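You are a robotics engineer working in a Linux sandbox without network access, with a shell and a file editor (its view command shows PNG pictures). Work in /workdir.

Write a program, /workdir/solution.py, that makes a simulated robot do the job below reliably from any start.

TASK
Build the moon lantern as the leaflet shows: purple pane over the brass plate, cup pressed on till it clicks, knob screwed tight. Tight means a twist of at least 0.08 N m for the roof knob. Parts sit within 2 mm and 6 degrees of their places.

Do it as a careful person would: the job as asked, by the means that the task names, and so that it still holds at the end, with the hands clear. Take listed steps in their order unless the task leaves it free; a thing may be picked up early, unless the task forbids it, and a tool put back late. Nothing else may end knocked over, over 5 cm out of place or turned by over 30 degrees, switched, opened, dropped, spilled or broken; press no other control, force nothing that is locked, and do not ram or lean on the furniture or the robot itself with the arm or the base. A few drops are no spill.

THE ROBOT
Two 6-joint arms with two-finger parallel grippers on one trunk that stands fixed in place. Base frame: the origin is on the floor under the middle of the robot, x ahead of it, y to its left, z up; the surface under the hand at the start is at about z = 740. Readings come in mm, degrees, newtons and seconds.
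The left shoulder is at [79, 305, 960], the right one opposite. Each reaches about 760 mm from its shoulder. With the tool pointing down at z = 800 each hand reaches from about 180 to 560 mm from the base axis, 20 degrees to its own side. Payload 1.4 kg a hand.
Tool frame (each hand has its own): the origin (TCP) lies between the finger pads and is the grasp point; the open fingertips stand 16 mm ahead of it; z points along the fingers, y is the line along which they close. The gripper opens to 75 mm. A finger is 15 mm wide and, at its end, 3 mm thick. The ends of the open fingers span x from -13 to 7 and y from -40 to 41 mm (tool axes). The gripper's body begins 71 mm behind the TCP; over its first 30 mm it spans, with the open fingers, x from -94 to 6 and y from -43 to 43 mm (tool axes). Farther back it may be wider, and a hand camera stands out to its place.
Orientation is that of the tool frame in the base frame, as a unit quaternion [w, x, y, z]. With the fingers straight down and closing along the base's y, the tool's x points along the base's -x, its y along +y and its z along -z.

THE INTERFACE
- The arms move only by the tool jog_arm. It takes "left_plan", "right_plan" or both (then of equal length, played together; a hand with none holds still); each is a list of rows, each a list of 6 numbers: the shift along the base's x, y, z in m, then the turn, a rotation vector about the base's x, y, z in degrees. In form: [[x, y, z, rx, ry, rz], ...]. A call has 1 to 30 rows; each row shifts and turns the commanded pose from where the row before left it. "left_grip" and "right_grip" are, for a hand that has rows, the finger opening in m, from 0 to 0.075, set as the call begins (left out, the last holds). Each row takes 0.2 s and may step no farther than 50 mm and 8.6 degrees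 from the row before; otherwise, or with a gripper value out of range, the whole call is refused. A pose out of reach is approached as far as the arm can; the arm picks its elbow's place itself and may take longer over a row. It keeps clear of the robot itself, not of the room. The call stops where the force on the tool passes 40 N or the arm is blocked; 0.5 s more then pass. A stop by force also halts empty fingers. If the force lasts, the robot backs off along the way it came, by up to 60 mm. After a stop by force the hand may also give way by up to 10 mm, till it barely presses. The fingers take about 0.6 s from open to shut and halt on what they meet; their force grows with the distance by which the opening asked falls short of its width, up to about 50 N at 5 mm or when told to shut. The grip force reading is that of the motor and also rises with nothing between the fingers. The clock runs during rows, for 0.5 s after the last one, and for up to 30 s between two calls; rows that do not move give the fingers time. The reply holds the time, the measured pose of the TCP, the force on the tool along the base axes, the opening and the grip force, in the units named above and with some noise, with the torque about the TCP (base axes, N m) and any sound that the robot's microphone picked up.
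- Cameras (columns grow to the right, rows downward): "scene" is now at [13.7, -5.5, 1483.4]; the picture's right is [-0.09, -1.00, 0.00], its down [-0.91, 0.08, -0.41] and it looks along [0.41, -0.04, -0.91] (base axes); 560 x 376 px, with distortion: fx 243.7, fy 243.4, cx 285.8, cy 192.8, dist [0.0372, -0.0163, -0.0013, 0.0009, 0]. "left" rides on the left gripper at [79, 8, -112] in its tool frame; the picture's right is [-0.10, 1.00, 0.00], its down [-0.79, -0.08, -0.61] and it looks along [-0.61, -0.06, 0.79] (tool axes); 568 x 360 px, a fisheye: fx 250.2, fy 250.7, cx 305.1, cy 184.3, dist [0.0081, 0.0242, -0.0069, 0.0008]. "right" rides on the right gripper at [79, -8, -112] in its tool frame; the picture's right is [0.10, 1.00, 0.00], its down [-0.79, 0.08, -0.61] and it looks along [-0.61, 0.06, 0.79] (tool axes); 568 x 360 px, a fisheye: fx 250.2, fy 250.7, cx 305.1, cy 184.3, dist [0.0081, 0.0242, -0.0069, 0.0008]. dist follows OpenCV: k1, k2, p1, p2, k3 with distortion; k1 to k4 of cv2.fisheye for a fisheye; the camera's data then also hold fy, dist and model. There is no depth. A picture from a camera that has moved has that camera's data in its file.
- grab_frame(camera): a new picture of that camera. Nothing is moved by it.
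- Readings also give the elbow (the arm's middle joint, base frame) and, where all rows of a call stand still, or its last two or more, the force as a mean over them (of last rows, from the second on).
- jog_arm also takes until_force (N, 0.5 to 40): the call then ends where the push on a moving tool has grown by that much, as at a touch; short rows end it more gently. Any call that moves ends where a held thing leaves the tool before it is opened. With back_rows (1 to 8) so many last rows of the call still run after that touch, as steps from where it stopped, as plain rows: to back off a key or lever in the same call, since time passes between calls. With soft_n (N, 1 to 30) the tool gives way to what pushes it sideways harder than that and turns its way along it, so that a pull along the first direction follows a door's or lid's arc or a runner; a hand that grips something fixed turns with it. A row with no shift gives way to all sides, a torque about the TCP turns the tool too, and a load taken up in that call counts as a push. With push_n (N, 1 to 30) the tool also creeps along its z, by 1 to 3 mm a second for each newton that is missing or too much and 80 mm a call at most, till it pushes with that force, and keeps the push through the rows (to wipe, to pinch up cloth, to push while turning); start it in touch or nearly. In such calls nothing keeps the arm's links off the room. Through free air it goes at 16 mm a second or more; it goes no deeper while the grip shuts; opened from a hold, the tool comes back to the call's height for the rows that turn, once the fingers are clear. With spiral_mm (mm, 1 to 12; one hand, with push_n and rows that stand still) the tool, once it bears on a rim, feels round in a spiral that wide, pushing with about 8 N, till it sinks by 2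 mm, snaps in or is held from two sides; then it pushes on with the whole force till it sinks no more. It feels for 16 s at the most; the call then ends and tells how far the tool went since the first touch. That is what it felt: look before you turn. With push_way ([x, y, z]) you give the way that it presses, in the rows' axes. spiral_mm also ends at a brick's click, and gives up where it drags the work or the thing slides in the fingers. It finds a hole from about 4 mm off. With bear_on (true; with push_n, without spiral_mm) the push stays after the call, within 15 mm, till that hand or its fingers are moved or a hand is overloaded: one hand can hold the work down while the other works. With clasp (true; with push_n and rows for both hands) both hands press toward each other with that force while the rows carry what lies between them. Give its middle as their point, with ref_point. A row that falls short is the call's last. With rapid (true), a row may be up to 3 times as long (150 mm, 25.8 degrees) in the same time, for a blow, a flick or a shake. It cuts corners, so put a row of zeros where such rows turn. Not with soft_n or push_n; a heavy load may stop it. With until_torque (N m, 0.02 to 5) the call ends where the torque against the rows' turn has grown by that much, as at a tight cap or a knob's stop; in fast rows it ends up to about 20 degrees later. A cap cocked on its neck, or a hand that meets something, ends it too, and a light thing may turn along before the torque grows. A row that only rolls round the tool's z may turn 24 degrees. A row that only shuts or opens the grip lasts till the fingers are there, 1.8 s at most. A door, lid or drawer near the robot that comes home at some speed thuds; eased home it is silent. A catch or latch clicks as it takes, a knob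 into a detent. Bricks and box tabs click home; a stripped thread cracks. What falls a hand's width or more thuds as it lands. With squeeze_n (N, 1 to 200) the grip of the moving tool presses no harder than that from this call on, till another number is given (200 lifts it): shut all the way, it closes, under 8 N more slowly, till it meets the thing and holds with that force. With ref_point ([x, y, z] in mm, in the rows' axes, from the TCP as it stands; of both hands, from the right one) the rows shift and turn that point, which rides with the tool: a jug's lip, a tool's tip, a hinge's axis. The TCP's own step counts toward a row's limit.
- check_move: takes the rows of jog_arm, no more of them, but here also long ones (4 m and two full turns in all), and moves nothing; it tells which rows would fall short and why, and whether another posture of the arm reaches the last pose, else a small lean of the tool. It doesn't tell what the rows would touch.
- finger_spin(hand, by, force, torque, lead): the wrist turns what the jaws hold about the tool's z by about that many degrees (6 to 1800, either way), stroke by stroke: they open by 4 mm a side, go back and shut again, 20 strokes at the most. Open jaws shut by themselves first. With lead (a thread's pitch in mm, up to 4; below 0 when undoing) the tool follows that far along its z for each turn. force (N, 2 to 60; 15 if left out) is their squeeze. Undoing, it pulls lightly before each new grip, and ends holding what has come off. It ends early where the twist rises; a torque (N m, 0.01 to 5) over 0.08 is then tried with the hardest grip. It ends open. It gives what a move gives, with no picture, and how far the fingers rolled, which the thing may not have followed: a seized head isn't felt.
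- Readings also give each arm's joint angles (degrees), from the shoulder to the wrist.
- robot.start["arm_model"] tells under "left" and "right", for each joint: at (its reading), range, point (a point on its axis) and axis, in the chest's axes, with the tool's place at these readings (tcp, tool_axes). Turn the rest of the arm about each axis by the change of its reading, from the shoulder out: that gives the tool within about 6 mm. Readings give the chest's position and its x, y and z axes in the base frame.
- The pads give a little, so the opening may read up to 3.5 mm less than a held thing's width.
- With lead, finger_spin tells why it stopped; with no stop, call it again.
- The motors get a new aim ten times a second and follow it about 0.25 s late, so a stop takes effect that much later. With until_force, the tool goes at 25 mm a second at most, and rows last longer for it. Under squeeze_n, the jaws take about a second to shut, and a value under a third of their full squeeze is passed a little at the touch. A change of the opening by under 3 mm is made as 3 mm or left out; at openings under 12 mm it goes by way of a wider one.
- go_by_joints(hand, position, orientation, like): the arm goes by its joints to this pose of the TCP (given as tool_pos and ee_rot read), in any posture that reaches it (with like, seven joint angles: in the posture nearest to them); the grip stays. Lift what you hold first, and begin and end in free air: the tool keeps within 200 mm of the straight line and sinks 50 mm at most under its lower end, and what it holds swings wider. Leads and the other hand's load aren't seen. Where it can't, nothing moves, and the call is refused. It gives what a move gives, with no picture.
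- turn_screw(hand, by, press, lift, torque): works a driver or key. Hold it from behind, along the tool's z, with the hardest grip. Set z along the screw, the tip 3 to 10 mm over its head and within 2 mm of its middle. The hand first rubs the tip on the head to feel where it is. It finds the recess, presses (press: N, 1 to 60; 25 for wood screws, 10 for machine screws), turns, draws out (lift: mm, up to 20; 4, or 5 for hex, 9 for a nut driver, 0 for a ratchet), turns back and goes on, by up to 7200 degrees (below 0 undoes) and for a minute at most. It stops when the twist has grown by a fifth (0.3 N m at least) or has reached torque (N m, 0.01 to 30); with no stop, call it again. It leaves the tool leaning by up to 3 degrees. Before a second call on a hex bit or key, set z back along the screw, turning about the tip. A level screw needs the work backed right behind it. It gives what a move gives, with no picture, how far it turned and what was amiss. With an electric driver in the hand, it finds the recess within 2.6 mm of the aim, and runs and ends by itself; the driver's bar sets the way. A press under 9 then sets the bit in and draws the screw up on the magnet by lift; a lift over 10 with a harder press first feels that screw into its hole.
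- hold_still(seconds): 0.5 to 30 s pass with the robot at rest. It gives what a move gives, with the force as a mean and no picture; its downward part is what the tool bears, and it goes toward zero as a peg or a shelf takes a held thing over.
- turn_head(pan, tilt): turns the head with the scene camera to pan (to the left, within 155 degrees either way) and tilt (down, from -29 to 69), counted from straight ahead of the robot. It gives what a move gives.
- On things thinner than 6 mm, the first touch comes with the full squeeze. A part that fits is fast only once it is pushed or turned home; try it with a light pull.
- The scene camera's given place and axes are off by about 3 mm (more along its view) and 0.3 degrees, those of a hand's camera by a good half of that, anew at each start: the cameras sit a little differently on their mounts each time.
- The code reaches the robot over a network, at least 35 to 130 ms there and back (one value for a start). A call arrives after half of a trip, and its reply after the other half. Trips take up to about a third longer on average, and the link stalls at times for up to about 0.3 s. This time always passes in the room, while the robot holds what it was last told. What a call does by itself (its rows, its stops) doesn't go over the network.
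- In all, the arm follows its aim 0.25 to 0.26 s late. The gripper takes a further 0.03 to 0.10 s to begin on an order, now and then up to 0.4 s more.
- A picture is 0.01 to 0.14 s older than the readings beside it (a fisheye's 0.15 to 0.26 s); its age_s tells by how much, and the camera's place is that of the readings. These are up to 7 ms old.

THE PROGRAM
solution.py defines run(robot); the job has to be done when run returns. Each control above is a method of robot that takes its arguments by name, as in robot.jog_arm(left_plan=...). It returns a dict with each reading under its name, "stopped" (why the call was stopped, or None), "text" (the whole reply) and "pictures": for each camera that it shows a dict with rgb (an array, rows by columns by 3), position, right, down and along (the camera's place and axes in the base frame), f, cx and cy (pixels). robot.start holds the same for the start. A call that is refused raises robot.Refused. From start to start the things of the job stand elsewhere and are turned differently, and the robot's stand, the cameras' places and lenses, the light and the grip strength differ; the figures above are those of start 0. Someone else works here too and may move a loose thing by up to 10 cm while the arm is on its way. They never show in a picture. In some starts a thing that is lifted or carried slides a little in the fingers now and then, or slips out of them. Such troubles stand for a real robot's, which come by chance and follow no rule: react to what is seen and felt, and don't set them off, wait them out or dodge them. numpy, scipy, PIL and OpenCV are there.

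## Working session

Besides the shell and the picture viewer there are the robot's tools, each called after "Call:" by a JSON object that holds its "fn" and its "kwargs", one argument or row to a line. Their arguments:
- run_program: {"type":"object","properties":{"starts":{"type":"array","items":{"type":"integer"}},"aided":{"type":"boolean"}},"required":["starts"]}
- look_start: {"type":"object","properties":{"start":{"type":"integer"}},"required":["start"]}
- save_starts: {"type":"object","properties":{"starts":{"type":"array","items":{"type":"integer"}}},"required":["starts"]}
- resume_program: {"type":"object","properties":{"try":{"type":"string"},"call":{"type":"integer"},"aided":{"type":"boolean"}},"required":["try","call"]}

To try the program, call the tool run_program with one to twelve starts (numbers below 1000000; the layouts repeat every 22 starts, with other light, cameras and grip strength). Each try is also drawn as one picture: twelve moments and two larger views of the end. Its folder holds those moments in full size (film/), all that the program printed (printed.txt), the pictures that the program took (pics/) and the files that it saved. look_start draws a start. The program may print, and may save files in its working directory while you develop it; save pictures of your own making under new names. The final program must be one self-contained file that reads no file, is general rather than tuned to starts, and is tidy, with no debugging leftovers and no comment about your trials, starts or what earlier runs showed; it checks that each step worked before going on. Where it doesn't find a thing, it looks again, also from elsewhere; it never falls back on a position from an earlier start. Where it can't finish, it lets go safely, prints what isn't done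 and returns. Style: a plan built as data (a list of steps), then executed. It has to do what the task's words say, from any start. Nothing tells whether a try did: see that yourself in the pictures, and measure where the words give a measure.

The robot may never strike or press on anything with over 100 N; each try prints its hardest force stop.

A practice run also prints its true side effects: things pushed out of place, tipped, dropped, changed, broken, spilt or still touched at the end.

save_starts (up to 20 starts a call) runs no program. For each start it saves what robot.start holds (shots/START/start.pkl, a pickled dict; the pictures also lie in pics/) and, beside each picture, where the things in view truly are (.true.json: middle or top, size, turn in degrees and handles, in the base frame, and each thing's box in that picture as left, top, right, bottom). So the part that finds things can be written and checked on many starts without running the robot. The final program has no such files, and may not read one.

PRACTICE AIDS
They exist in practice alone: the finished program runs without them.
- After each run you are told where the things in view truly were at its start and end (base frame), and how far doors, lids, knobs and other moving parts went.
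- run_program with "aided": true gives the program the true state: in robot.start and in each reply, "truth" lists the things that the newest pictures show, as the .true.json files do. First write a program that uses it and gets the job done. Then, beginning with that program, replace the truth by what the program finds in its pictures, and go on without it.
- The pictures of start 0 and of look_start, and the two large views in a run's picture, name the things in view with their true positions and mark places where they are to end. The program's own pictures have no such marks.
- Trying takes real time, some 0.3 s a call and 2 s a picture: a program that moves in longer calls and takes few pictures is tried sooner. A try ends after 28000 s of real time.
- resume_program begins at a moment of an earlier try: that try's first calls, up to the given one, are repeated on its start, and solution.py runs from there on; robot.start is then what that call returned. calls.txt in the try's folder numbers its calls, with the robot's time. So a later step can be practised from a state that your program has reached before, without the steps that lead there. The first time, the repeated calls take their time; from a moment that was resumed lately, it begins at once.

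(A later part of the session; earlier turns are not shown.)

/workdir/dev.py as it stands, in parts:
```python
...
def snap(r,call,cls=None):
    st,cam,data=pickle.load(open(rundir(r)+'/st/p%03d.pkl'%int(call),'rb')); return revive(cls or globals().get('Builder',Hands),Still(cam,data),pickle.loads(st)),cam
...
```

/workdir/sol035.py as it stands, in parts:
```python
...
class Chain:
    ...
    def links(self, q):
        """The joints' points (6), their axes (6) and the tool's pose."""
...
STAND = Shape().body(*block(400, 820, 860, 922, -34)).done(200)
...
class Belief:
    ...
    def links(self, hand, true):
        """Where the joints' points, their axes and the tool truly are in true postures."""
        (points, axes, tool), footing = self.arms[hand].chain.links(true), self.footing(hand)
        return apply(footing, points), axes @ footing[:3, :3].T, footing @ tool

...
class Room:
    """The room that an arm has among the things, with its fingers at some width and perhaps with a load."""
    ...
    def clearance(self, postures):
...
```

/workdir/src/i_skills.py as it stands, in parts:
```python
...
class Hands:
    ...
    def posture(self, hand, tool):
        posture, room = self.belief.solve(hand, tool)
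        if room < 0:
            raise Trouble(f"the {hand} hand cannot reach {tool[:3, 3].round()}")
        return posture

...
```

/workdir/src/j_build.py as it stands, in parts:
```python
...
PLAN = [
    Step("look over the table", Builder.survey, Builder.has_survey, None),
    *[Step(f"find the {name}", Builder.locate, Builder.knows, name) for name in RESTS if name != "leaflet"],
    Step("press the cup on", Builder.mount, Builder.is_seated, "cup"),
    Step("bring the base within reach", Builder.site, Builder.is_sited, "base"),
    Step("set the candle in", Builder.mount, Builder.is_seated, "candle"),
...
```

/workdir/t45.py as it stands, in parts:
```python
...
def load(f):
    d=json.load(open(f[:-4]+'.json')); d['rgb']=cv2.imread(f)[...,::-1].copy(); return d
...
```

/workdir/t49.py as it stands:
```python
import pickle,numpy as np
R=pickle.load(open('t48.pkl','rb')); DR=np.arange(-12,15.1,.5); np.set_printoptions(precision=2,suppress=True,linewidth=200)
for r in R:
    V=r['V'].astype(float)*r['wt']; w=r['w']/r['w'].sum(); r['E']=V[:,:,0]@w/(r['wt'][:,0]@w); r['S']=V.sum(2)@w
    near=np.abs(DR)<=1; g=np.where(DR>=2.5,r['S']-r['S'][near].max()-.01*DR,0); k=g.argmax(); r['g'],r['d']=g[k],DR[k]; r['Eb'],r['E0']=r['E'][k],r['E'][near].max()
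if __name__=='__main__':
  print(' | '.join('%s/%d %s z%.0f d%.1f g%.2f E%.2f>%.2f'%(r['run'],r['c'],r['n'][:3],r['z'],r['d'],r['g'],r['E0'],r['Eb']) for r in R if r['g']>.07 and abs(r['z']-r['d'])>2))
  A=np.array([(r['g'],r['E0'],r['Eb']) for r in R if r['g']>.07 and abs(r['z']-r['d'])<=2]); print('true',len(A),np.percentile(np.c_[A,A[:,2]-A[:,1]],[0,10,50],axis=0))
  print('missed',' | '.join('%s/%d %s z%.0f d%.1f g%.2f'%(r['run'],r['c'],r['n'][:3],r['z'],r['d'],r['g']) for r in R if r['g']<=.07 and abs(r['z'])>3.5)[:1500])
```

View /workdir/v/a.png

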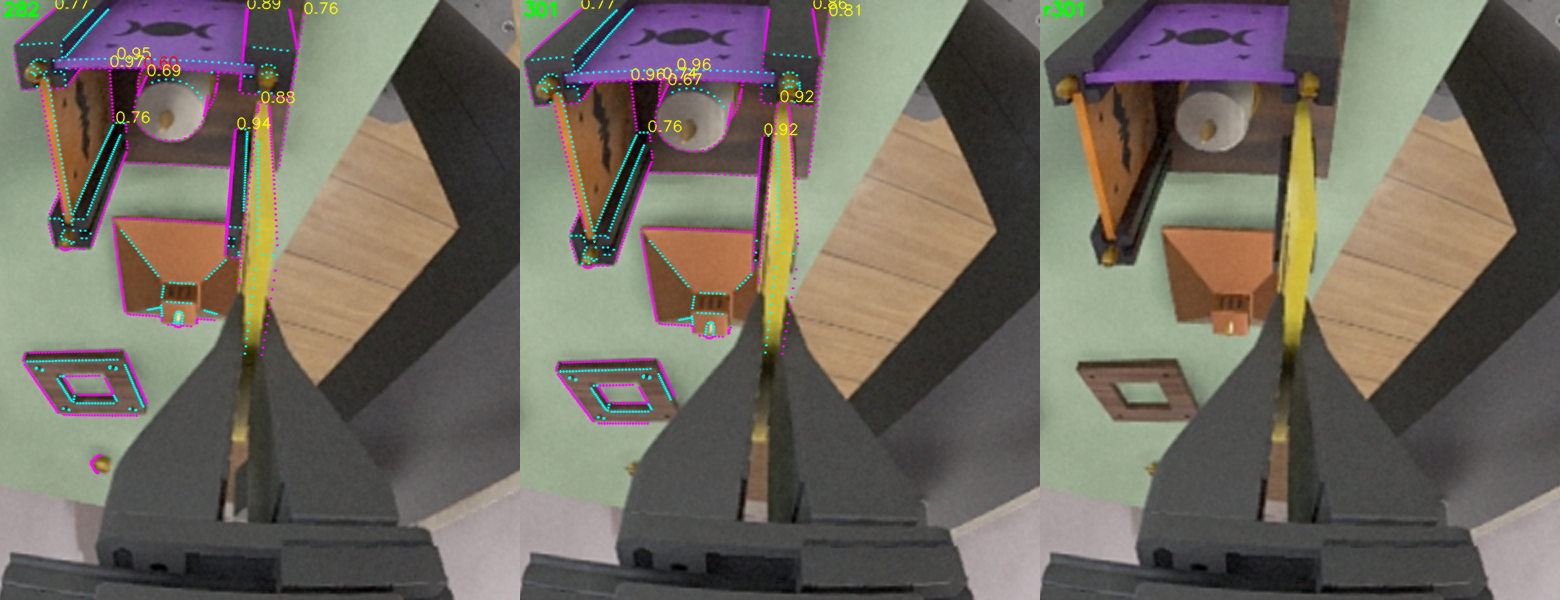

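```bash
cd /workdir && cat > t50.py <<'E'
from t49 import *
import re,glob
near=np.abs(DR)<=1
for pen,thr,eg,pen2 in ((.01,.07,-9,.01),(.01,.07,.05,.004),(.005,.08,.06,.004),(.005,.1,.08,.004),(.01,.05,.06,.004)):
    fp=[];tp=[];miss=0
    for r in R:
        if r['run']=='5/78' and r['n']=='candle' and r['c']>119 or r['w'].sum()<3: continue
        g=r['S']-r['S'][near].max(); e=r['E']-r['E'][near].max()
        ok=(DR>=2.5)&(g-pen*DR>thr)&(e>eg)
        if ok.any():
            d=DR[np.where(ok,g-pen2*DR,-9).argmax()]
            (fp if r['z']<1.5 else tp).append((r['z']-d,'%s/%d %s %.0f'%(r['run'],r['c'],r['n'][:3],d)))
        else: miss+=r['z']>3.5
    print(pen,thr,eg,'tp',len(tp),'err sd %.1f max %.1f'%(np.std([t[0] for t in tp]),np.abs([t[0] for t in tp]).max()),'miss',miss,'fp',[f[1] for f in fp])
H={};C={}
for f in glob.glob('runs/03[345]*/notes.txt'):
    for l in open(f):
        if ' PLAN ' in l: n=l.split('PLAN ')[1].split()[0]; n='pane' if n in('purple','orange','teal','yellow') else n; last=None
        if ' press ' in l: last=eval(l.split()[3])[2]
        if ' confirm ' in l:
            if last is not None: H.setdefault(n,[]).append(last); last=None
            if 'None' not in l: C.setdefault(l.split()[2][:4] if n!='pane' else n,[]).append(float(l.split()[-1]))
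for k in H: print(k,'h',np.percentile(H[k],[0,3,50,97,100]),'conf',np.percentile(C[k[:4]],[0,5,20,50]))
E
python t50.py; cat > t51.py <<'E'
from dev import *
h,cam=snap('035_start86',418); b=h.belief; q=b.posture('left'); P,A,T=b.links('left',q); print(np.degrees(q),'\n',P.round(),'\n',T.round(2)); R=Room(b,'left',52,skip=['knob'],other=False); print(R.clearance(q[None]),STAND.box)
L=pickle.load(open('runs/035_start86/log.pkl','rb')); print(L[416][3]['left_elbow'],L[416][3]['left_contact_force'])
E
python t51.py
```

```text
0.01 0.07 -9 tp 48 err sd 1.5 max 5.6 miss 11 fp ['3/52/177 pos 3', '3/52/180 pos 2', '5/73/491 kno 3', '5/78/119 can 14', '5/93/27 cup 2']
0.01 0.07 0.05 tp 47 err sd 1.2 max 3.1 miss 12 fp ['3/52/177 pos 2', '3/52/180 pos 2', '5/73/491 kno 2', '5/93/27 cup 2']
0.005 0.08 0.06 tp 47 err sd 1.1 max 3.1 miss 12 fp ['3/52/177 pos 2', '3/52/180 pos 2', '5/71/378 tea 2', '5/93/27 cup 2']
0.005 0.1 0.08 tp 45 err sd 1.1 max 3.1 miss 13 fp ['3/52/180 pos 2', '5/93/27 cup 2']
0.01 0.05 0.06 tp 47 err sd 1.1 max 3.1 miss 12 fp ['3/52/177 pos 2', '3/52/180 pos 2', '5/71/378 tea 2', '5/93/27 cup 2']
[-44.59  31.61 124.01  32.37 -10.27  43.69] 
 [[  63.  306.  959.]
 [  77.  291.  960.]
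 [ 173.  195. 1186.]
 [ 286.   85.  989.]
 [ 280.   92.  915.]
 [ 280.   92.  915.]] 
 [[ -0.02   1.     0.04 285.54]
 [  0.97   0.01   0.22 172.  ]
 [  0.22   0.04  -0.97 763.21]
 [  0.     0.     0.     1.  ]]
[4.83] [[-234. -410.  860.]
 [ 166.  410.  922.]]
[171.0, 190.1, 1186.0] [-1.1, 1.2, 7.7]Traceback (most recent call last):
  File "/workdir/t50.py", line 19, in <module>
    if ' press ' in l: last=eval(l.split()[3])[2]
                            ~~~~^^^^^^^^^^^^^^
  File "<string>", line 1, in <module>
NameError: name 'press' is not defined
```

```bash
cd /workdir && wc -l src/*.py && cat src/e_belief.py
```

```text
   207 src/a_geom.py
    78 src/b_kin.py
   177 src/c_parts.py
   159 src/d_picture.py
   499 src/e_belief.py
   111 src/f_arm.py
   385 src/g_plan.py
    89 src/h_eyes.py
   352 src/i_skills.py
   367 src/j_build.py
  2424 total


# ---------------------------------------------------------------- what is where

ARM_ERRORS = {  # mean and standard deviation: of the joints' errors, of the shoulder's place and of the camera's
    "offset": (0, np.radians([0.4, 0.5, 0.5, 2.2, 2.2, 2.2])),
    "flex": (np.radians([0.4, 0, 0.5, 0.75]), np.radians([0.25] * 4)),
    "drift": (0, np.radians([0.12] * 3 + [0.16] * 3)),
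    "jitter": (0, np.radians([0.04] * 3 + [0.07] * 3)),
    "shoulder": (spread(0, 0, -2, 0, -0.8, 0), spread(3, 3, 3, 0.15, 0.35, 0)),
    "mount": (0, spread(1.2, 1.2, 2.4, 0.17, 0.17, 0.17)),
}
BACKLASH = np.array([0.6, 0, 0, 0, 0.33, 0.13])  # the share of a small lead of its command by which a reading runs ahead
NAMES = (*RESTS, *POSTS, *PANES, "jaws")
ON_TABLE = spread(0, 0, 0.15, 0.05, 0.05, 0)


class Belief:
    """A Kalman filter over the arms' errors, the cameras' errors and the poses of all things."""

    def __init__(self, arms):
        self.arms, self.block, means, sizes = arms, {}, [], []
        blocks = {(hand, key): error for hand in HANDS for key, error in ARM_ERRORS.items()}
        blocks.update({name: (0, np.zeros(6)) for name in NAMES}, scene=(0, spread(3, 3, 5, 0.3, 0.3, 0.3)))
        for key, (mean, size) in blocks.items():
            self.block[key] = slice(len(sizes), len(sizes) + len(size))
            means += list(mean + 0 * size)
            sizes += list(size)
        self.x, self.sizes = np.array(means), np.array(sizes)
        carry = np.eye(len(sizes))
        for hand, arm in arms.items():  # the joints' errors turn a tool far more than they shift it
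            carry[self.block[hand, "shoulder"], self.block[hand, "offset"]][:3] = -arm.chain.jacobian(arm.q)[:3]
        self.cov = carry * self.sizes ** 2 @ carry.T
        self.local, self.holder, self.parent, self.seat = {}, {}, {}, {}
        self.head = None

    # ---- arms and cameras

    def joint_errors(self, hand, q):
        """The matrix that turns the state into the differences between true and read joint angles."""
        points, axes, tool = self.arms[hand].chain.links(q)
        rows = np.zeros((6, len(self.x)))
        for key in ("offset", "drift", "jitter"):
            rows[:, self.block[hand, key]] = np.eye(6)
        levers = np.cross(axes[1:5], points[1:5] - apply(tool, [-40, 0, -90]))[:, 2]
        rows[1:5, self.block[hand, "flex"]] = np.diag(levers / [400, 400, 150, 150])
        return rows

    def posture(self, hand):
        """The true joint angles."""
        arm = self.arms[hand]
        return arm.q + BACKLASH * (arm.q - arm.aim).clip(-0.009, 0.009) + self.joint_errors(hand, arm.q) @ self.x

    def reading_for(self, hand, true):
        errors = self.joint_errors(hand, true - self.x[self.block[hand, "offset"]]) @ self.x
        return true - errors + self.x[self.block[hand, "jitter"]]

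    def footing(self, hand):
        """How a whole arm lies off its given place."""
        origin = self.arms[hand].chain.origin
        return shift(*origin) @ twist(self.x[self.block[hand, "shoulder"]]) @ shift(*-origin)

    def links(self, hand, true):
        """Where the joints' points, their axes and the tool truly are in true postures."""
        (points, axes, tool), footing = self.arms[hand].chain.links(true), self.footing(hand)
        return apply(footing, points), axes @ footing[:3, :3].T, footing @ tool

    def tool(self, hand, rate=False):
        """The true pose of a tool; with rate, also how it twists with the state."""
        points, axes, tool = self.links(hand, self.posture(hand))
        if not rate:
            return tool
        change = np.vstack([np.cross(points, axes).T, axes.T]) @ self.joint_errors(hand, self.arms[hand].q)
        change[:, self.block[hand, "shoulder"]] = adjoint(shift(*points[0]))
        return tool, change

    def solve(self, hand, tool):
        """The true joint angles for true tool poses, and how many degrees they keep from the limits."""
        chain = self.arms[hand].chain
        true, room = chain.solve(inv(self.footing(hand)) @ tool)
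        return true, np.minimum(room + 1, chain.room(true - self.x[self.block[hand, "offset"]]))

    def arm_touched(self, hand):
        """A touch takes up the play in the joints, and bends the arm."""
        block = self.block[hand, "jitter"]
        self.cov[block, block] += np.diag(np.radians([0.2, 0.15, 0.15, 0.25, 0.25, 0.2]) ** 2)

    def arm_moved(self, hand, by):
        """Errors that belong to one posture fade as the arm leaves it."""
        jitter = 0.95 * np.exp(-np.abs(by) / 0.01 - norm(by) / 0.05)
        for key, kept in (("drift", np.full(6, np.exp(-norm(by) / 0.8))), ("jitter", jitter)):
            block = self.block[hand, key]
            self.x[block] *= kept
            self.cov[block] *= kept[:, None]
            self.cov[:, block] *= kept
            self.cov[block, block] += np.diag(self.sizes[block] ** 2 * (1 - kept ** 2))

    def frame(self, key, local, hand):
        """The pose of something fixed to a hand or to the room, and how it twists with the state."""
        place, change = self.tool(hand, rate=True) if hand else (np.eye(4), np.zeros((6, len(self.x))))
        place = place @ local @ twist(self.x[self.block[key]])
        change[:, self.block[key]] += adjoint(place)
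        return place, change

    def camera(self, name):
        if name == "scene":
            return self.frame("scene", self.head, None)
        return self.frame((name, "mount"), self.arms[name].mount, name)

    # ---- things

    def thing(self, name):
        return self.frame(name, self.local[name], self.holder.get(name))

    def pose(self, name):
        hand = self.holder.get(name)
        return (self.tool(hand) if hand else np.eye(4)) @ self.local[name] @ twist(self.x[self.block[name]])

    def middle(self, name):
        return apply(self.pose(name), shape_of(name).middle)

    def bodies(self, skip=()):
        return [(self.pose(name), shape_of(name)) for name in self.local if name not in skip]

    def children(self, name):
        return [child for child in NAMES if self.parent.get(child) == name]

    def family(self, name):
        return [name] + [member for child in self.children(name) for member in self.family(child)]

    def root(self, name):
        return self.root(self.parent[name]) if name in self.parent else name

    def assign(self, name, local, change, noise):
        """Gives a thing a new pose, whose error is change times the state's error, plus noise. Its contents go along."""
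        block = self.block[name]
        self.local[name], self.x[block] = local, 0
        rows = change @ self.cov
        own = rows @ change.T + noise
        self.cov[block], self.cov[:, block] = rows, rows.T
        self.cov[block, block] = own
        for child in self.children(name):
            self.join(child, name, *self.seat[child])

    @staticmethod
    def noise(place, sizes, about):
        carry = adjoint(inv(place) @ about) * sizes
        return carry @ carry.T

    def put(self, name, place, sizes):
        """A thing stands alone on the table."""
        self.holder.pop(name, None)
        self.parent.pop(name, None)
        about = shift(*apply(place, shape_of(name).middle)[:2], TABLE)
        self.assign(name, place, np.zeros((6, len(self.x))), self.noise(place, sizes + ON_TABLE, about))

    def join(self, name, parent, offset, sizes):
        """A thing sits in another one."""
        self.holder.pop(name, None)
        self.parent[name], self.seat[name] = parent, (offset, sizes)
        if parent in self.holder:
            self.holder[name] = self.holder[parent]
        if parent in self.local:
            change = np.zeros((6, len(self.x)))
            change[:, self.block[parent]] = adjoint(inv(offset))
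            self.assign(name, self.local[parent] @ twist(self.x[self.block[parent]]) @ offset, change, np.diag(sizes ** 2))

    def take(self, name, hand, grasp):
        """The fingers close: they centre and square the thing, and leave the rest of its pose as it was."""
        (place, change), (tool, tool_change) = self.thing(name), self.tool(hand, rate=True)
        free = np.array([1, 0, 1, 0, 1, 0])
        local = inv(grasp @ twist(free * untwist(inv(grasp) @ inv(place) @ tool)))
        change = adjoint(inv(local)) @ (free[:, None] * (adjoint(inv(tool)) @ (change - tool_change)))
        self.parent.pop(name, None)
        self.holder[name] = hand
        self.assign(name, local, change, self.noise(local, spread(0.7, 0.2, 0.7, 0.4, 1.0, 0.4), np.eye(4)))

    def set_down(self, name, place):
        """A held thing comes to rest on the table, in this pose or nearly."""
        about = shift(*apply(place, shape_of(name).middle)[:2], TABLE)
        level = np.array([1, 1, 0, 0, 0, 1])[:, None] * (adjoint(inv(about)) @ self.thing(name)[1])
        self.holder.pop(name)
        self.assign(name, place, adjoint(inv(place) @ about) @ level, self.noise(place, spread(3, 3, 0, 0, 0, 3) + ON_TABLE, about))

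    def relabel(self, name, by):
        """The same thing in the same spot, with its frame turned to another of its like sides."""
        change = np.zeros((6, len(self.x)))
        change[:, self.block[name]] = adjoint(inv(by))
        for child in self.children(name):
            self.seat[child] = (inv(by) @ self.seat[child][0], self.seat[child][1])
        self.assign(name, self.local[name] @ twist(self.x[self.block[name]]) @ by, change, 0)

    def forget(self, name):
        """A thing, and all that sits in it, is no longer known to be anywhere."""
        for member in self.family(name):
            self.local.pop(member, None)
            self.holder.pop(member, None)
        self.parent.pop(name, None)

    def loosen(self, name, sizes):
        """A thing, and all that sits in it, may have moved: on the table, or in the fingers."""
        hand = self.holder.get(name)
        about = self.tool(hand) if hand else shift(*self.middle(name)[:2], TABLE)
        if name in self.parent:
            about = self.pose(name)
        carry = np.zeros((len(self.x), 6))
        for member in self.family(name):
            carry[self.block[member]] = adjoint(inv(self.pose(member)) @ about) * sizes
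        self.cov += carry @ carry.T

    def lower(self, name, by):
        """A held thing, with all that sits in it, has slid down in the fingers, and has perhaps turned there."""
        tool = self.tool(self.holder[name])
        for member in self.family(name):
            self.local[member] = inv(tool) @ shift(z=-by) @ tool @ self.local[member]
        self.loosen(name, spread(1, 0.2, 1.5, 1, 2, 0.5))

    def copy(self):
        return [part.copy() for part in (self.x, self.cov, self.local, self.holder, self.parent, self.seat)]

    def restore(self, saved):
        self.x, self.cov, self.local, self.holder, self.parent, self.seat = (part.copy() for part in saved)

    def hand_bodies(self, hand, tool=None):
        arm = self.arms[hand]
        tool = self.tool(hand) if tool is None else tool
        return [(tool @ shift(y=side * arm.width / 2), shape) for side, shape in FINGERS] + [(tool, PALM)]

    def arm_bodies(self, hand):
        arm = self.arms[hand]
        points, axes, _ = self.links(hand, self.posture(hand))
        bodies = self.hand_bodies(hand) + [(self.tool(hand) @ arm.mount, CAMERA)]
        for start, end in (points[1:3], points[2:4]):
            way = unit(end - start)
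            bodies.append((pose(np.c_[np.cross(axes[1], way), axes[1], way], start), LINK))
        return bodies


# ---------------------------------------------------------------- fitting things to pictures

class Sight:
    """Fits the belief to one picture."""

    def __init__(self, belief, picture):
        self.belief, self.picture, self.seen, self.matches = belief, picture, {}, {}
        self.random = np.random.default_rng(0)

    def relative(self, names):
        """Each thing's pose as the camera sees it, and how these twist with the state."""
        eye, eye_change = self.belief.camera(self.picture.camera)
        things = [self.belief.thing(name) for name in names]
        return ([inv(eye) @ place for place, _ in things],
                np.vstack([adjoint(inv(place)) @ (change - eye_change) for place, change in things]))

    def robot_bodies(self):
        bodies = [(np.eye(4), STAND, 6.0)]
        for hand in HANDS * ("jaws" not in self.belief.local):
            own = hand == self.picture.camera
            bodies += [(p, s, 2.0 if own else 6.0) for p, s in (self.belief.hand_bodies if own else self.belief.arm_bodies)(hand)]
        return bodies

    def outlines(self, names):
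        belief = self.belief
        back = inv(belief.camera(self.picture.camera)[0])
        places = {name: back @ belief.pose(name) for name in belief.local}
        robot = [(back @ place, shape, margin) for place, shape, margin in self.robot_bodies()]
        outlines = {}
        for name in names:
            shape = shape_of(name)
            if self.picture.shows(apply(places[name], shape.points[::7])).any():
                others = [(place, shape_of(n), -0.3 if belief.root(n) == belief.root(name) else 1.0)
                          for n, place in places.items() if n != name]
                outline = Outline(self.picture, shape, places[name], robot + others)
                if outline.rim.sum() >= 8:
                    outlines[name] = outline
        return outlines

    def search(self, outlines):
        """Tries poses as widely as they are in doubt, and moves the belief to the one that matches best."""
        belief, picture = self.belief, self.picture
        places, change = self.relative(list(outlines))
        values, vectors = np.linalg.eigh(change @ belief.cov @ change.T)
        vectors, sizes = vectors[:, values > 1e-10], np.sqrt(values[values > 1e-10])
        probes, moves = [], []
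        for k, (outline, place) in enumerate(zip(outlines.values(), places)):
            pixels, rate = outline.pixels(picture, place)
            probes.append(outline.probes(pixels))
            moves.append(rate @ (vectors * sizes)[6 * k:6 * k + 6])
        chosen = self.random.permutation(sum(map(len, moves)))[:160]
        spots, channels, weights = (np.concatenate(column)[chosen] for column in zip(*probes))
        moves = np.concatenate(moves)[chosen]
        _, reach, modes = np.linalg.svd(moves.reshape(2 * len(chosen), -1), full_matrices=False)
        reach /= np.sqrt(len(chosen))
        modes, reach = modes[reach > 0.4][:7], reach[reach > 0.4][:7]
        if not len(reach):
            return
        moves = (moves @ modes.T).reshape(-1, len(reach))
        stages = ((2.5, int(np.clip(40 * reach[0] ** 2, 300, 2500)), 9.0), (2.5, 300, 3.0), (2.5, 200, 1.5),
                  (0.8, 300, 1.2), (0.8, 200, 0.6))
        best = np.zeros((1, len(reach)))
        for blur, count, step in stages[0 if reach[0] > 1.5 else 3:]:
            width = np.minimum(1.2, step / reach) if step < 9 else 1.2
            trials = best[self.random.integers(len(best), size=count)] + width * self.random.normal(size=(count, len(reach)))
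            trials = np.vstack([best, trials])
            at = spots + (trials @ moves.T).reshape(len(trials), -1, 1, 2)
            score = (picture.stack(blur)[picture.flat_index(channels, at)] * weights).sum((1, 2)) / len(chosen)
            best = trials[np.argsort(0.004 * (trials ** 2).sum(1) - score)[:8]]
        belief.x += belief.cov @ change.T @ (vectors / sizes) @ (modes.T @ best[0])

    def measure(self, outline, place, reach):
        """The normal equations that the edges near an outline give for a twist of the thing, and how well it matches."""
        pixels, rate = outline.pixels(self.picture, place)
        offset, contrast = self.picture.edges_near(pixels, outline.normals, reach)
        rows = (rate * outline.normals[..., None]).sum(1)
        sigma = np.hypot(0.3, 0.2 / outline.pixel_mm)
        clear = contrast ** 2 / (contrast ** 2 + 0.04 ** 2)
        weight = clear * (0.5 + 0.5 * outline.rim) / (1 + (offset / (sigma * reach)) ** 2) ** 1.5
        weight *= min(1, 40 / len(pixels)) / sigma ** 2
        spots, channels, signs = outline.probes(pixels)
        tint = self.picture.colour.ravel()[self.picture.flat_index(channels[:, 1:], spots[:, 1:])]
        inside = signs[:, 1:] > 0
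        met = clear * np.exp(-0.5 * (offset / (2.2 * sigma)) ** 2)
        match = np.sqrt(np.average(met, weights=0.15 + outline.rim) * min(1, 0.15 + tint[inside].sum() / max(inside.sum(), 1)))
        normal, middle = rows.T @ (rows * weight[:, None]), outline.points.mean(0)
        pixel, view = outline.pixel_mm.mean(), middle - inv(place)[:3, 3]
        lever = np.sqrt(((outline.points - middle) ** 2).sum(1).mean())
        bias, coarse = np.hypot(0.12, 0.3 * pixel), max(1, pixel / 0.8) ** 1.5  # blur and shadows falsify depth and tilt most
        depth, roll = coarse * 0.5 * pixel * norm(view) / lever, 0.6 * bias / lever
        axes = np.linalg.svd(view[None])[2].T
        carry = adjoint(pose(axes, middle)) * [np.hypot(bias, depth), bias, bias, roll, coarse * roll, coarse * roll]
        damp = inv(np.eye(6) + normal @ carry @ carry.T)
        return damp @ normal, damp @ rows.T @ (weight * offset), match

    def fit(self, names, least=0.6, guessed=False):
        """Fits the things together and keeps what the well matched ones tell. Gives each seen thing's match."""
        belief, before = self.belief, self.belief.x.copy()
        outlines = self.outlines(names)
        if outlines:
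            self.search(outlines)
            outlines = self.outlines(names)
        if not outlines:
            belief.x = before
            return {}
        if guessed:  # a place guessed from this very picture says nothing about the camera
            belief.loosen(names[0], spread(40, 40, 0, 0, 0, 0))
        size = 6 * len(outlines)
        for reach in (4, 4, 3, 3, 2, 2, 1.5, 1.5):
            places, change = self.relative(list(outlines))
            information, pull, matches = np.zeros((size, size)), np.zeros(size), {}
            for k, (name, outline) in enumerate(outlines.items()):
                block = slice(6 * k, 6 * k + 6)
                normal, gradient, matches[name] = self.measure(outline, places[k], reach)
                if matches[name] > (least if reach < 2 else least / 2):
                    information[block, block], pull[block] = normal, gradient
            gain = belief.cov @ change.T @ inv(np.eye(size) + information @ change @ belief.cov @ change.T)
            belief.x = before + gain @ (pull + information @ change @ (belief.x - before))
        belief.cov -= gain @ information @ change @ belief.cov
        belief.cov = (belief.cov + belief.cov.T) / 2
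        self.seen.update(outlines)
        return matches

    def agreement(self, name, matches=None):
        """How well a thing and its contents match, taken together; None if too little of them is in view."""
        matches = self.matches if matches is None else matches
        family = [member for member in self.belief.family(name) if member in matches]
        if any(self.seen[member].share > 0.25 for member in family):
            return np.average([matches[member] for member in family], weights=[self.seen[member].rim.sum() for member in family])

    def sag(self, name):
        """How far a thing has plainly slid down in the fingers of this camera's hand, or zero.

        Most of its edges run the way that it slides, so only those count that do not."""
        belief, picture, drops = self.belief, self.picture, np.arange(-4, 15.1, 0.5)
        back, place = inv(belief.camera(picture.camera)[0]), belief.pose(name)
        bodies = [(back @ finger, shape, -0.5) for finger, shape in belief.hand_bodies(picture.camera)]
        bodies += [(back @ belief.pose(child), shape_of(child), 0) for child in belief.children(name)]
        outline = Outline(picture, shape_of(name), back @ shift(z=-3) @ place, bodies)
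        pixels = np.array([picture.project(apply(back @ shift(z=-drop) @ place, outline.points)) for drop in drops])
        telling = np.minimum(np.abs(((pixels[10] - pixels[8]) * outline.normals).sum(1)), 1) ** 2
        if telling.sum() < 5:
            return 0.0
        spots, channels, weights = outline.probes(pixels[0])
        values = picture.stack(0.8)[picture.flat_index(channels, spots + (pixels - pixels[0])[:, :, None])]
        scores = (values * weights).sum(2) @ telling / telling.sum()
        gains = np.where(drops >= 2.5, scores - scores[np.abs(drops) <= 1].max() - 0.01 * drops, 0)
        return drops[gains.argmax()] * (gains.max() > 0.07)

    def fit_jaws(self):
        """The wide open fingers tell how a hand's camera sits on its mount."""
        self.belief.holder["jaws"] = self.picture.camera
        self.belief.assign("jaws", np.eye(4), np.zeros((6, len(self.belief.x))), 0)
        self.fit(["jaws"], 0.3)
        self.belief.forget("jaws")

    def tint(self, colour, points, skip):
        """How much of a colour those of the points show that are in view, and how many these are."""
        belief, picture = self.belief, self.picture
        eye = belief.camera(picture.camera)[0]
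        bodies = self.robot_bodies() + [(place, shape, 1.0) for place, shape in belief.bodies(skip)]
        points = apply(inv(eye), points)[~hidden(eye[:3, 3], points, bodies)]
        pixels = picture.project(points[picture.shows(points)])
        if not len(pixels):
            return 0.0, 0
        return float(picture.sample(picture.colour[list(COLOURS).index(colour)], pixels[None]).mean()), len(pixels)

    # ---- finding things anew

    def from_above(self, channel, height, skip=()):
        """A colour map laid flat at a height, on the table's grid, and where it is in plain view."""
        belief, picture = self.belief, self.picture
        eye = belief.camera(picture.camera)[0]
        points = np.dstack([*GRID, np.full(GRID[0].shape, TABLE + height)])
        seen = apply(inv(eye), points)
        cover = np.zeros(picture.rgb.shape[:2], np.uint8)
        for place, shape in belief.bodies(skip) + [body[:2] for body in self.robot_bodies()]:
            corners = apply(inv(eye) @ place, shape.points)
            corners = corners[unit(corners)[:, 2] > 0.2]
            if len(corners) > 2:
                cv2.fillConvexPoly(cover, cv2.convexHull(np.rint(picture.project(corners)).astype(np.int32)), 255)
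        pixels = picture.project(seen)
        plain = picture.shows(seen) & (picture.sample(cv2.dilate(cover, np.ones((3, 3))), pixels) == 0)
        return picture.sample(picture.colour[channel], pixels) * plain, plain

    def guesses(self, name, region):
        """Lists of likely poses, one list for each place where the thing's colour lies amid bare table."""
        shape, found = shape_of(name), []
        for rest, yaws, height in RESTS[name]:
            skip = self.belief.family(name)
            (own, plain), (table, _) = (self.from_above(c, height, skip) for c in (shape.colours[0], 0))
            half = int(shape.radius / CELL) + 5
            for yaw in yaws:
                place = turn(z=yaw) @ shift(*-apply(rest, shape.middle)[:2]) @ rest
                inner = np.zeros((2 * half + 1,) * 2, np.float32)
                for corners in shape.corners:
                    cells = np.rint(16 * (apply(place, corners)[:, :2] / CELL + half)).astype(np.int32)
                    cv2.fillConvexPoly(inner, cv2.convexHull(cells), 1, shift=4)
                ring = cv2.dilate(inner, np.ones((7, 7))) - cv2.dilate(inner, np.ones((3, 3)))
                inner, ring = inner / inner.sum(), ring / ring.sum()
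                filled = cv2.filter2D(own * region, -1, inner - ring / 2)
                score = np.maximum(filled, 0) * (0.2 + cv2.filter2D(table + np.float32(0.4) * ~plain, -1, ring))
                found.append((score, place))
        for _ in range(3):
            peaks = [(score.max(), np.unravel_index(score.argmax(), score.shape), place) for score, place in found]
            peaks.sort(key=lambda peak: -peak[0])
            if peaks[0][0] < 0.1:
                return
            yield [shift(GRID[0][cell], GRID[1][cell], TABLE) @ place @ shift(y=aside) for value, cell, place in peaks[:12]
                   if value > (0.6 if shape.radius < 40 else 0.85) * peaks[0][0]
                   for aside in ((0, -100, 100) if name == "leaflet" else (0,))]  # a pale wall blurs the leaflet's ends
            cell = peaks[0][1]
            for score, _ in found:
                score[np.hypot(GRID[0] - GRID[0][cell], GRID[1] - GRID[1][cell]) < shape.radius] = 0

    def sort_panes(self):
        """Finds in which order the panes stand in their rack."""
        belief, face = self.belief, np.array([[x, 0, z] for x in range(-32, 33, 8) for z in range(40, 95, 6)])
        slots = [belief.seat[pane] for pane in PANES]
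        tints = [[self.tint(colour, apply(belief.pose(slot), face), [slot])[0] for slot in PANES] for colour in PANES]
        for pane, slot in zip(PANES, linear_sum_assignment(tints, maximize=True)[1]):
            belief.join(pane, "pane rack", *slots[slot])

    def find(self, name, region):
        """Looks for a thing, with all that sits in it, in a region of the table. Gives the match, or zero."""
        belief, saved, best = self.belief, self.belief.copy(), (0.6, None)
        before, radius = belief.pose(name) if name in belief.local else None, shape_of(name).radius
        doubt = 6 if radius < 150 else 20
        for places in self.guesses(name, region):
            for place in places:
                if before is not None and name in SYMMETRY:
                    turned_by = yaw_of(place) - yaw_of(before)
                    place = place @ turn(z=wrap(turned_by, SYMMETRY[name]) - turned_by)
                belief.restore(saved)
                belief.put(name, place, spread(doubt, doubt, 0, 0, 0, 12 if radius < 40 else 5))
                match = self.fit([name], 0.4, guessed=True).get(name, 0) * value_at(region, belief.middle(name))
                if match > 0.45 and belief.children(name):
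                    if name == "pane rack" and before is None:
                        self.sort_panes()
                    match = np.mean([match, *self.fit(belief.family(name)).values()])
                if match > best[0]:
                    best = (match, belief.copy())
            if best[0] > 0.8:
                break
        belief.restore(best[1] or saved)
        return best[0] if best[1] else 0.0


CELL = 4.0
GRID = np.meshgrid(np.arange(100, 940, CELL), np.arange(-700, 760, CELL))


def cells_of(points):
    return np.rint((points[..., :2] - [GRID[0][0, 0], GRID[1][0, 0]]) / CELL).astype(int)


def value_at(values, points):
    """What a map of the table holds under the points."""
    cells = cells_of(points)
    return values[cells[..., 1].clip(0, values.shape[0] - 1), cells[..., 0].clip(0, values.shape[1] - 1)]
```

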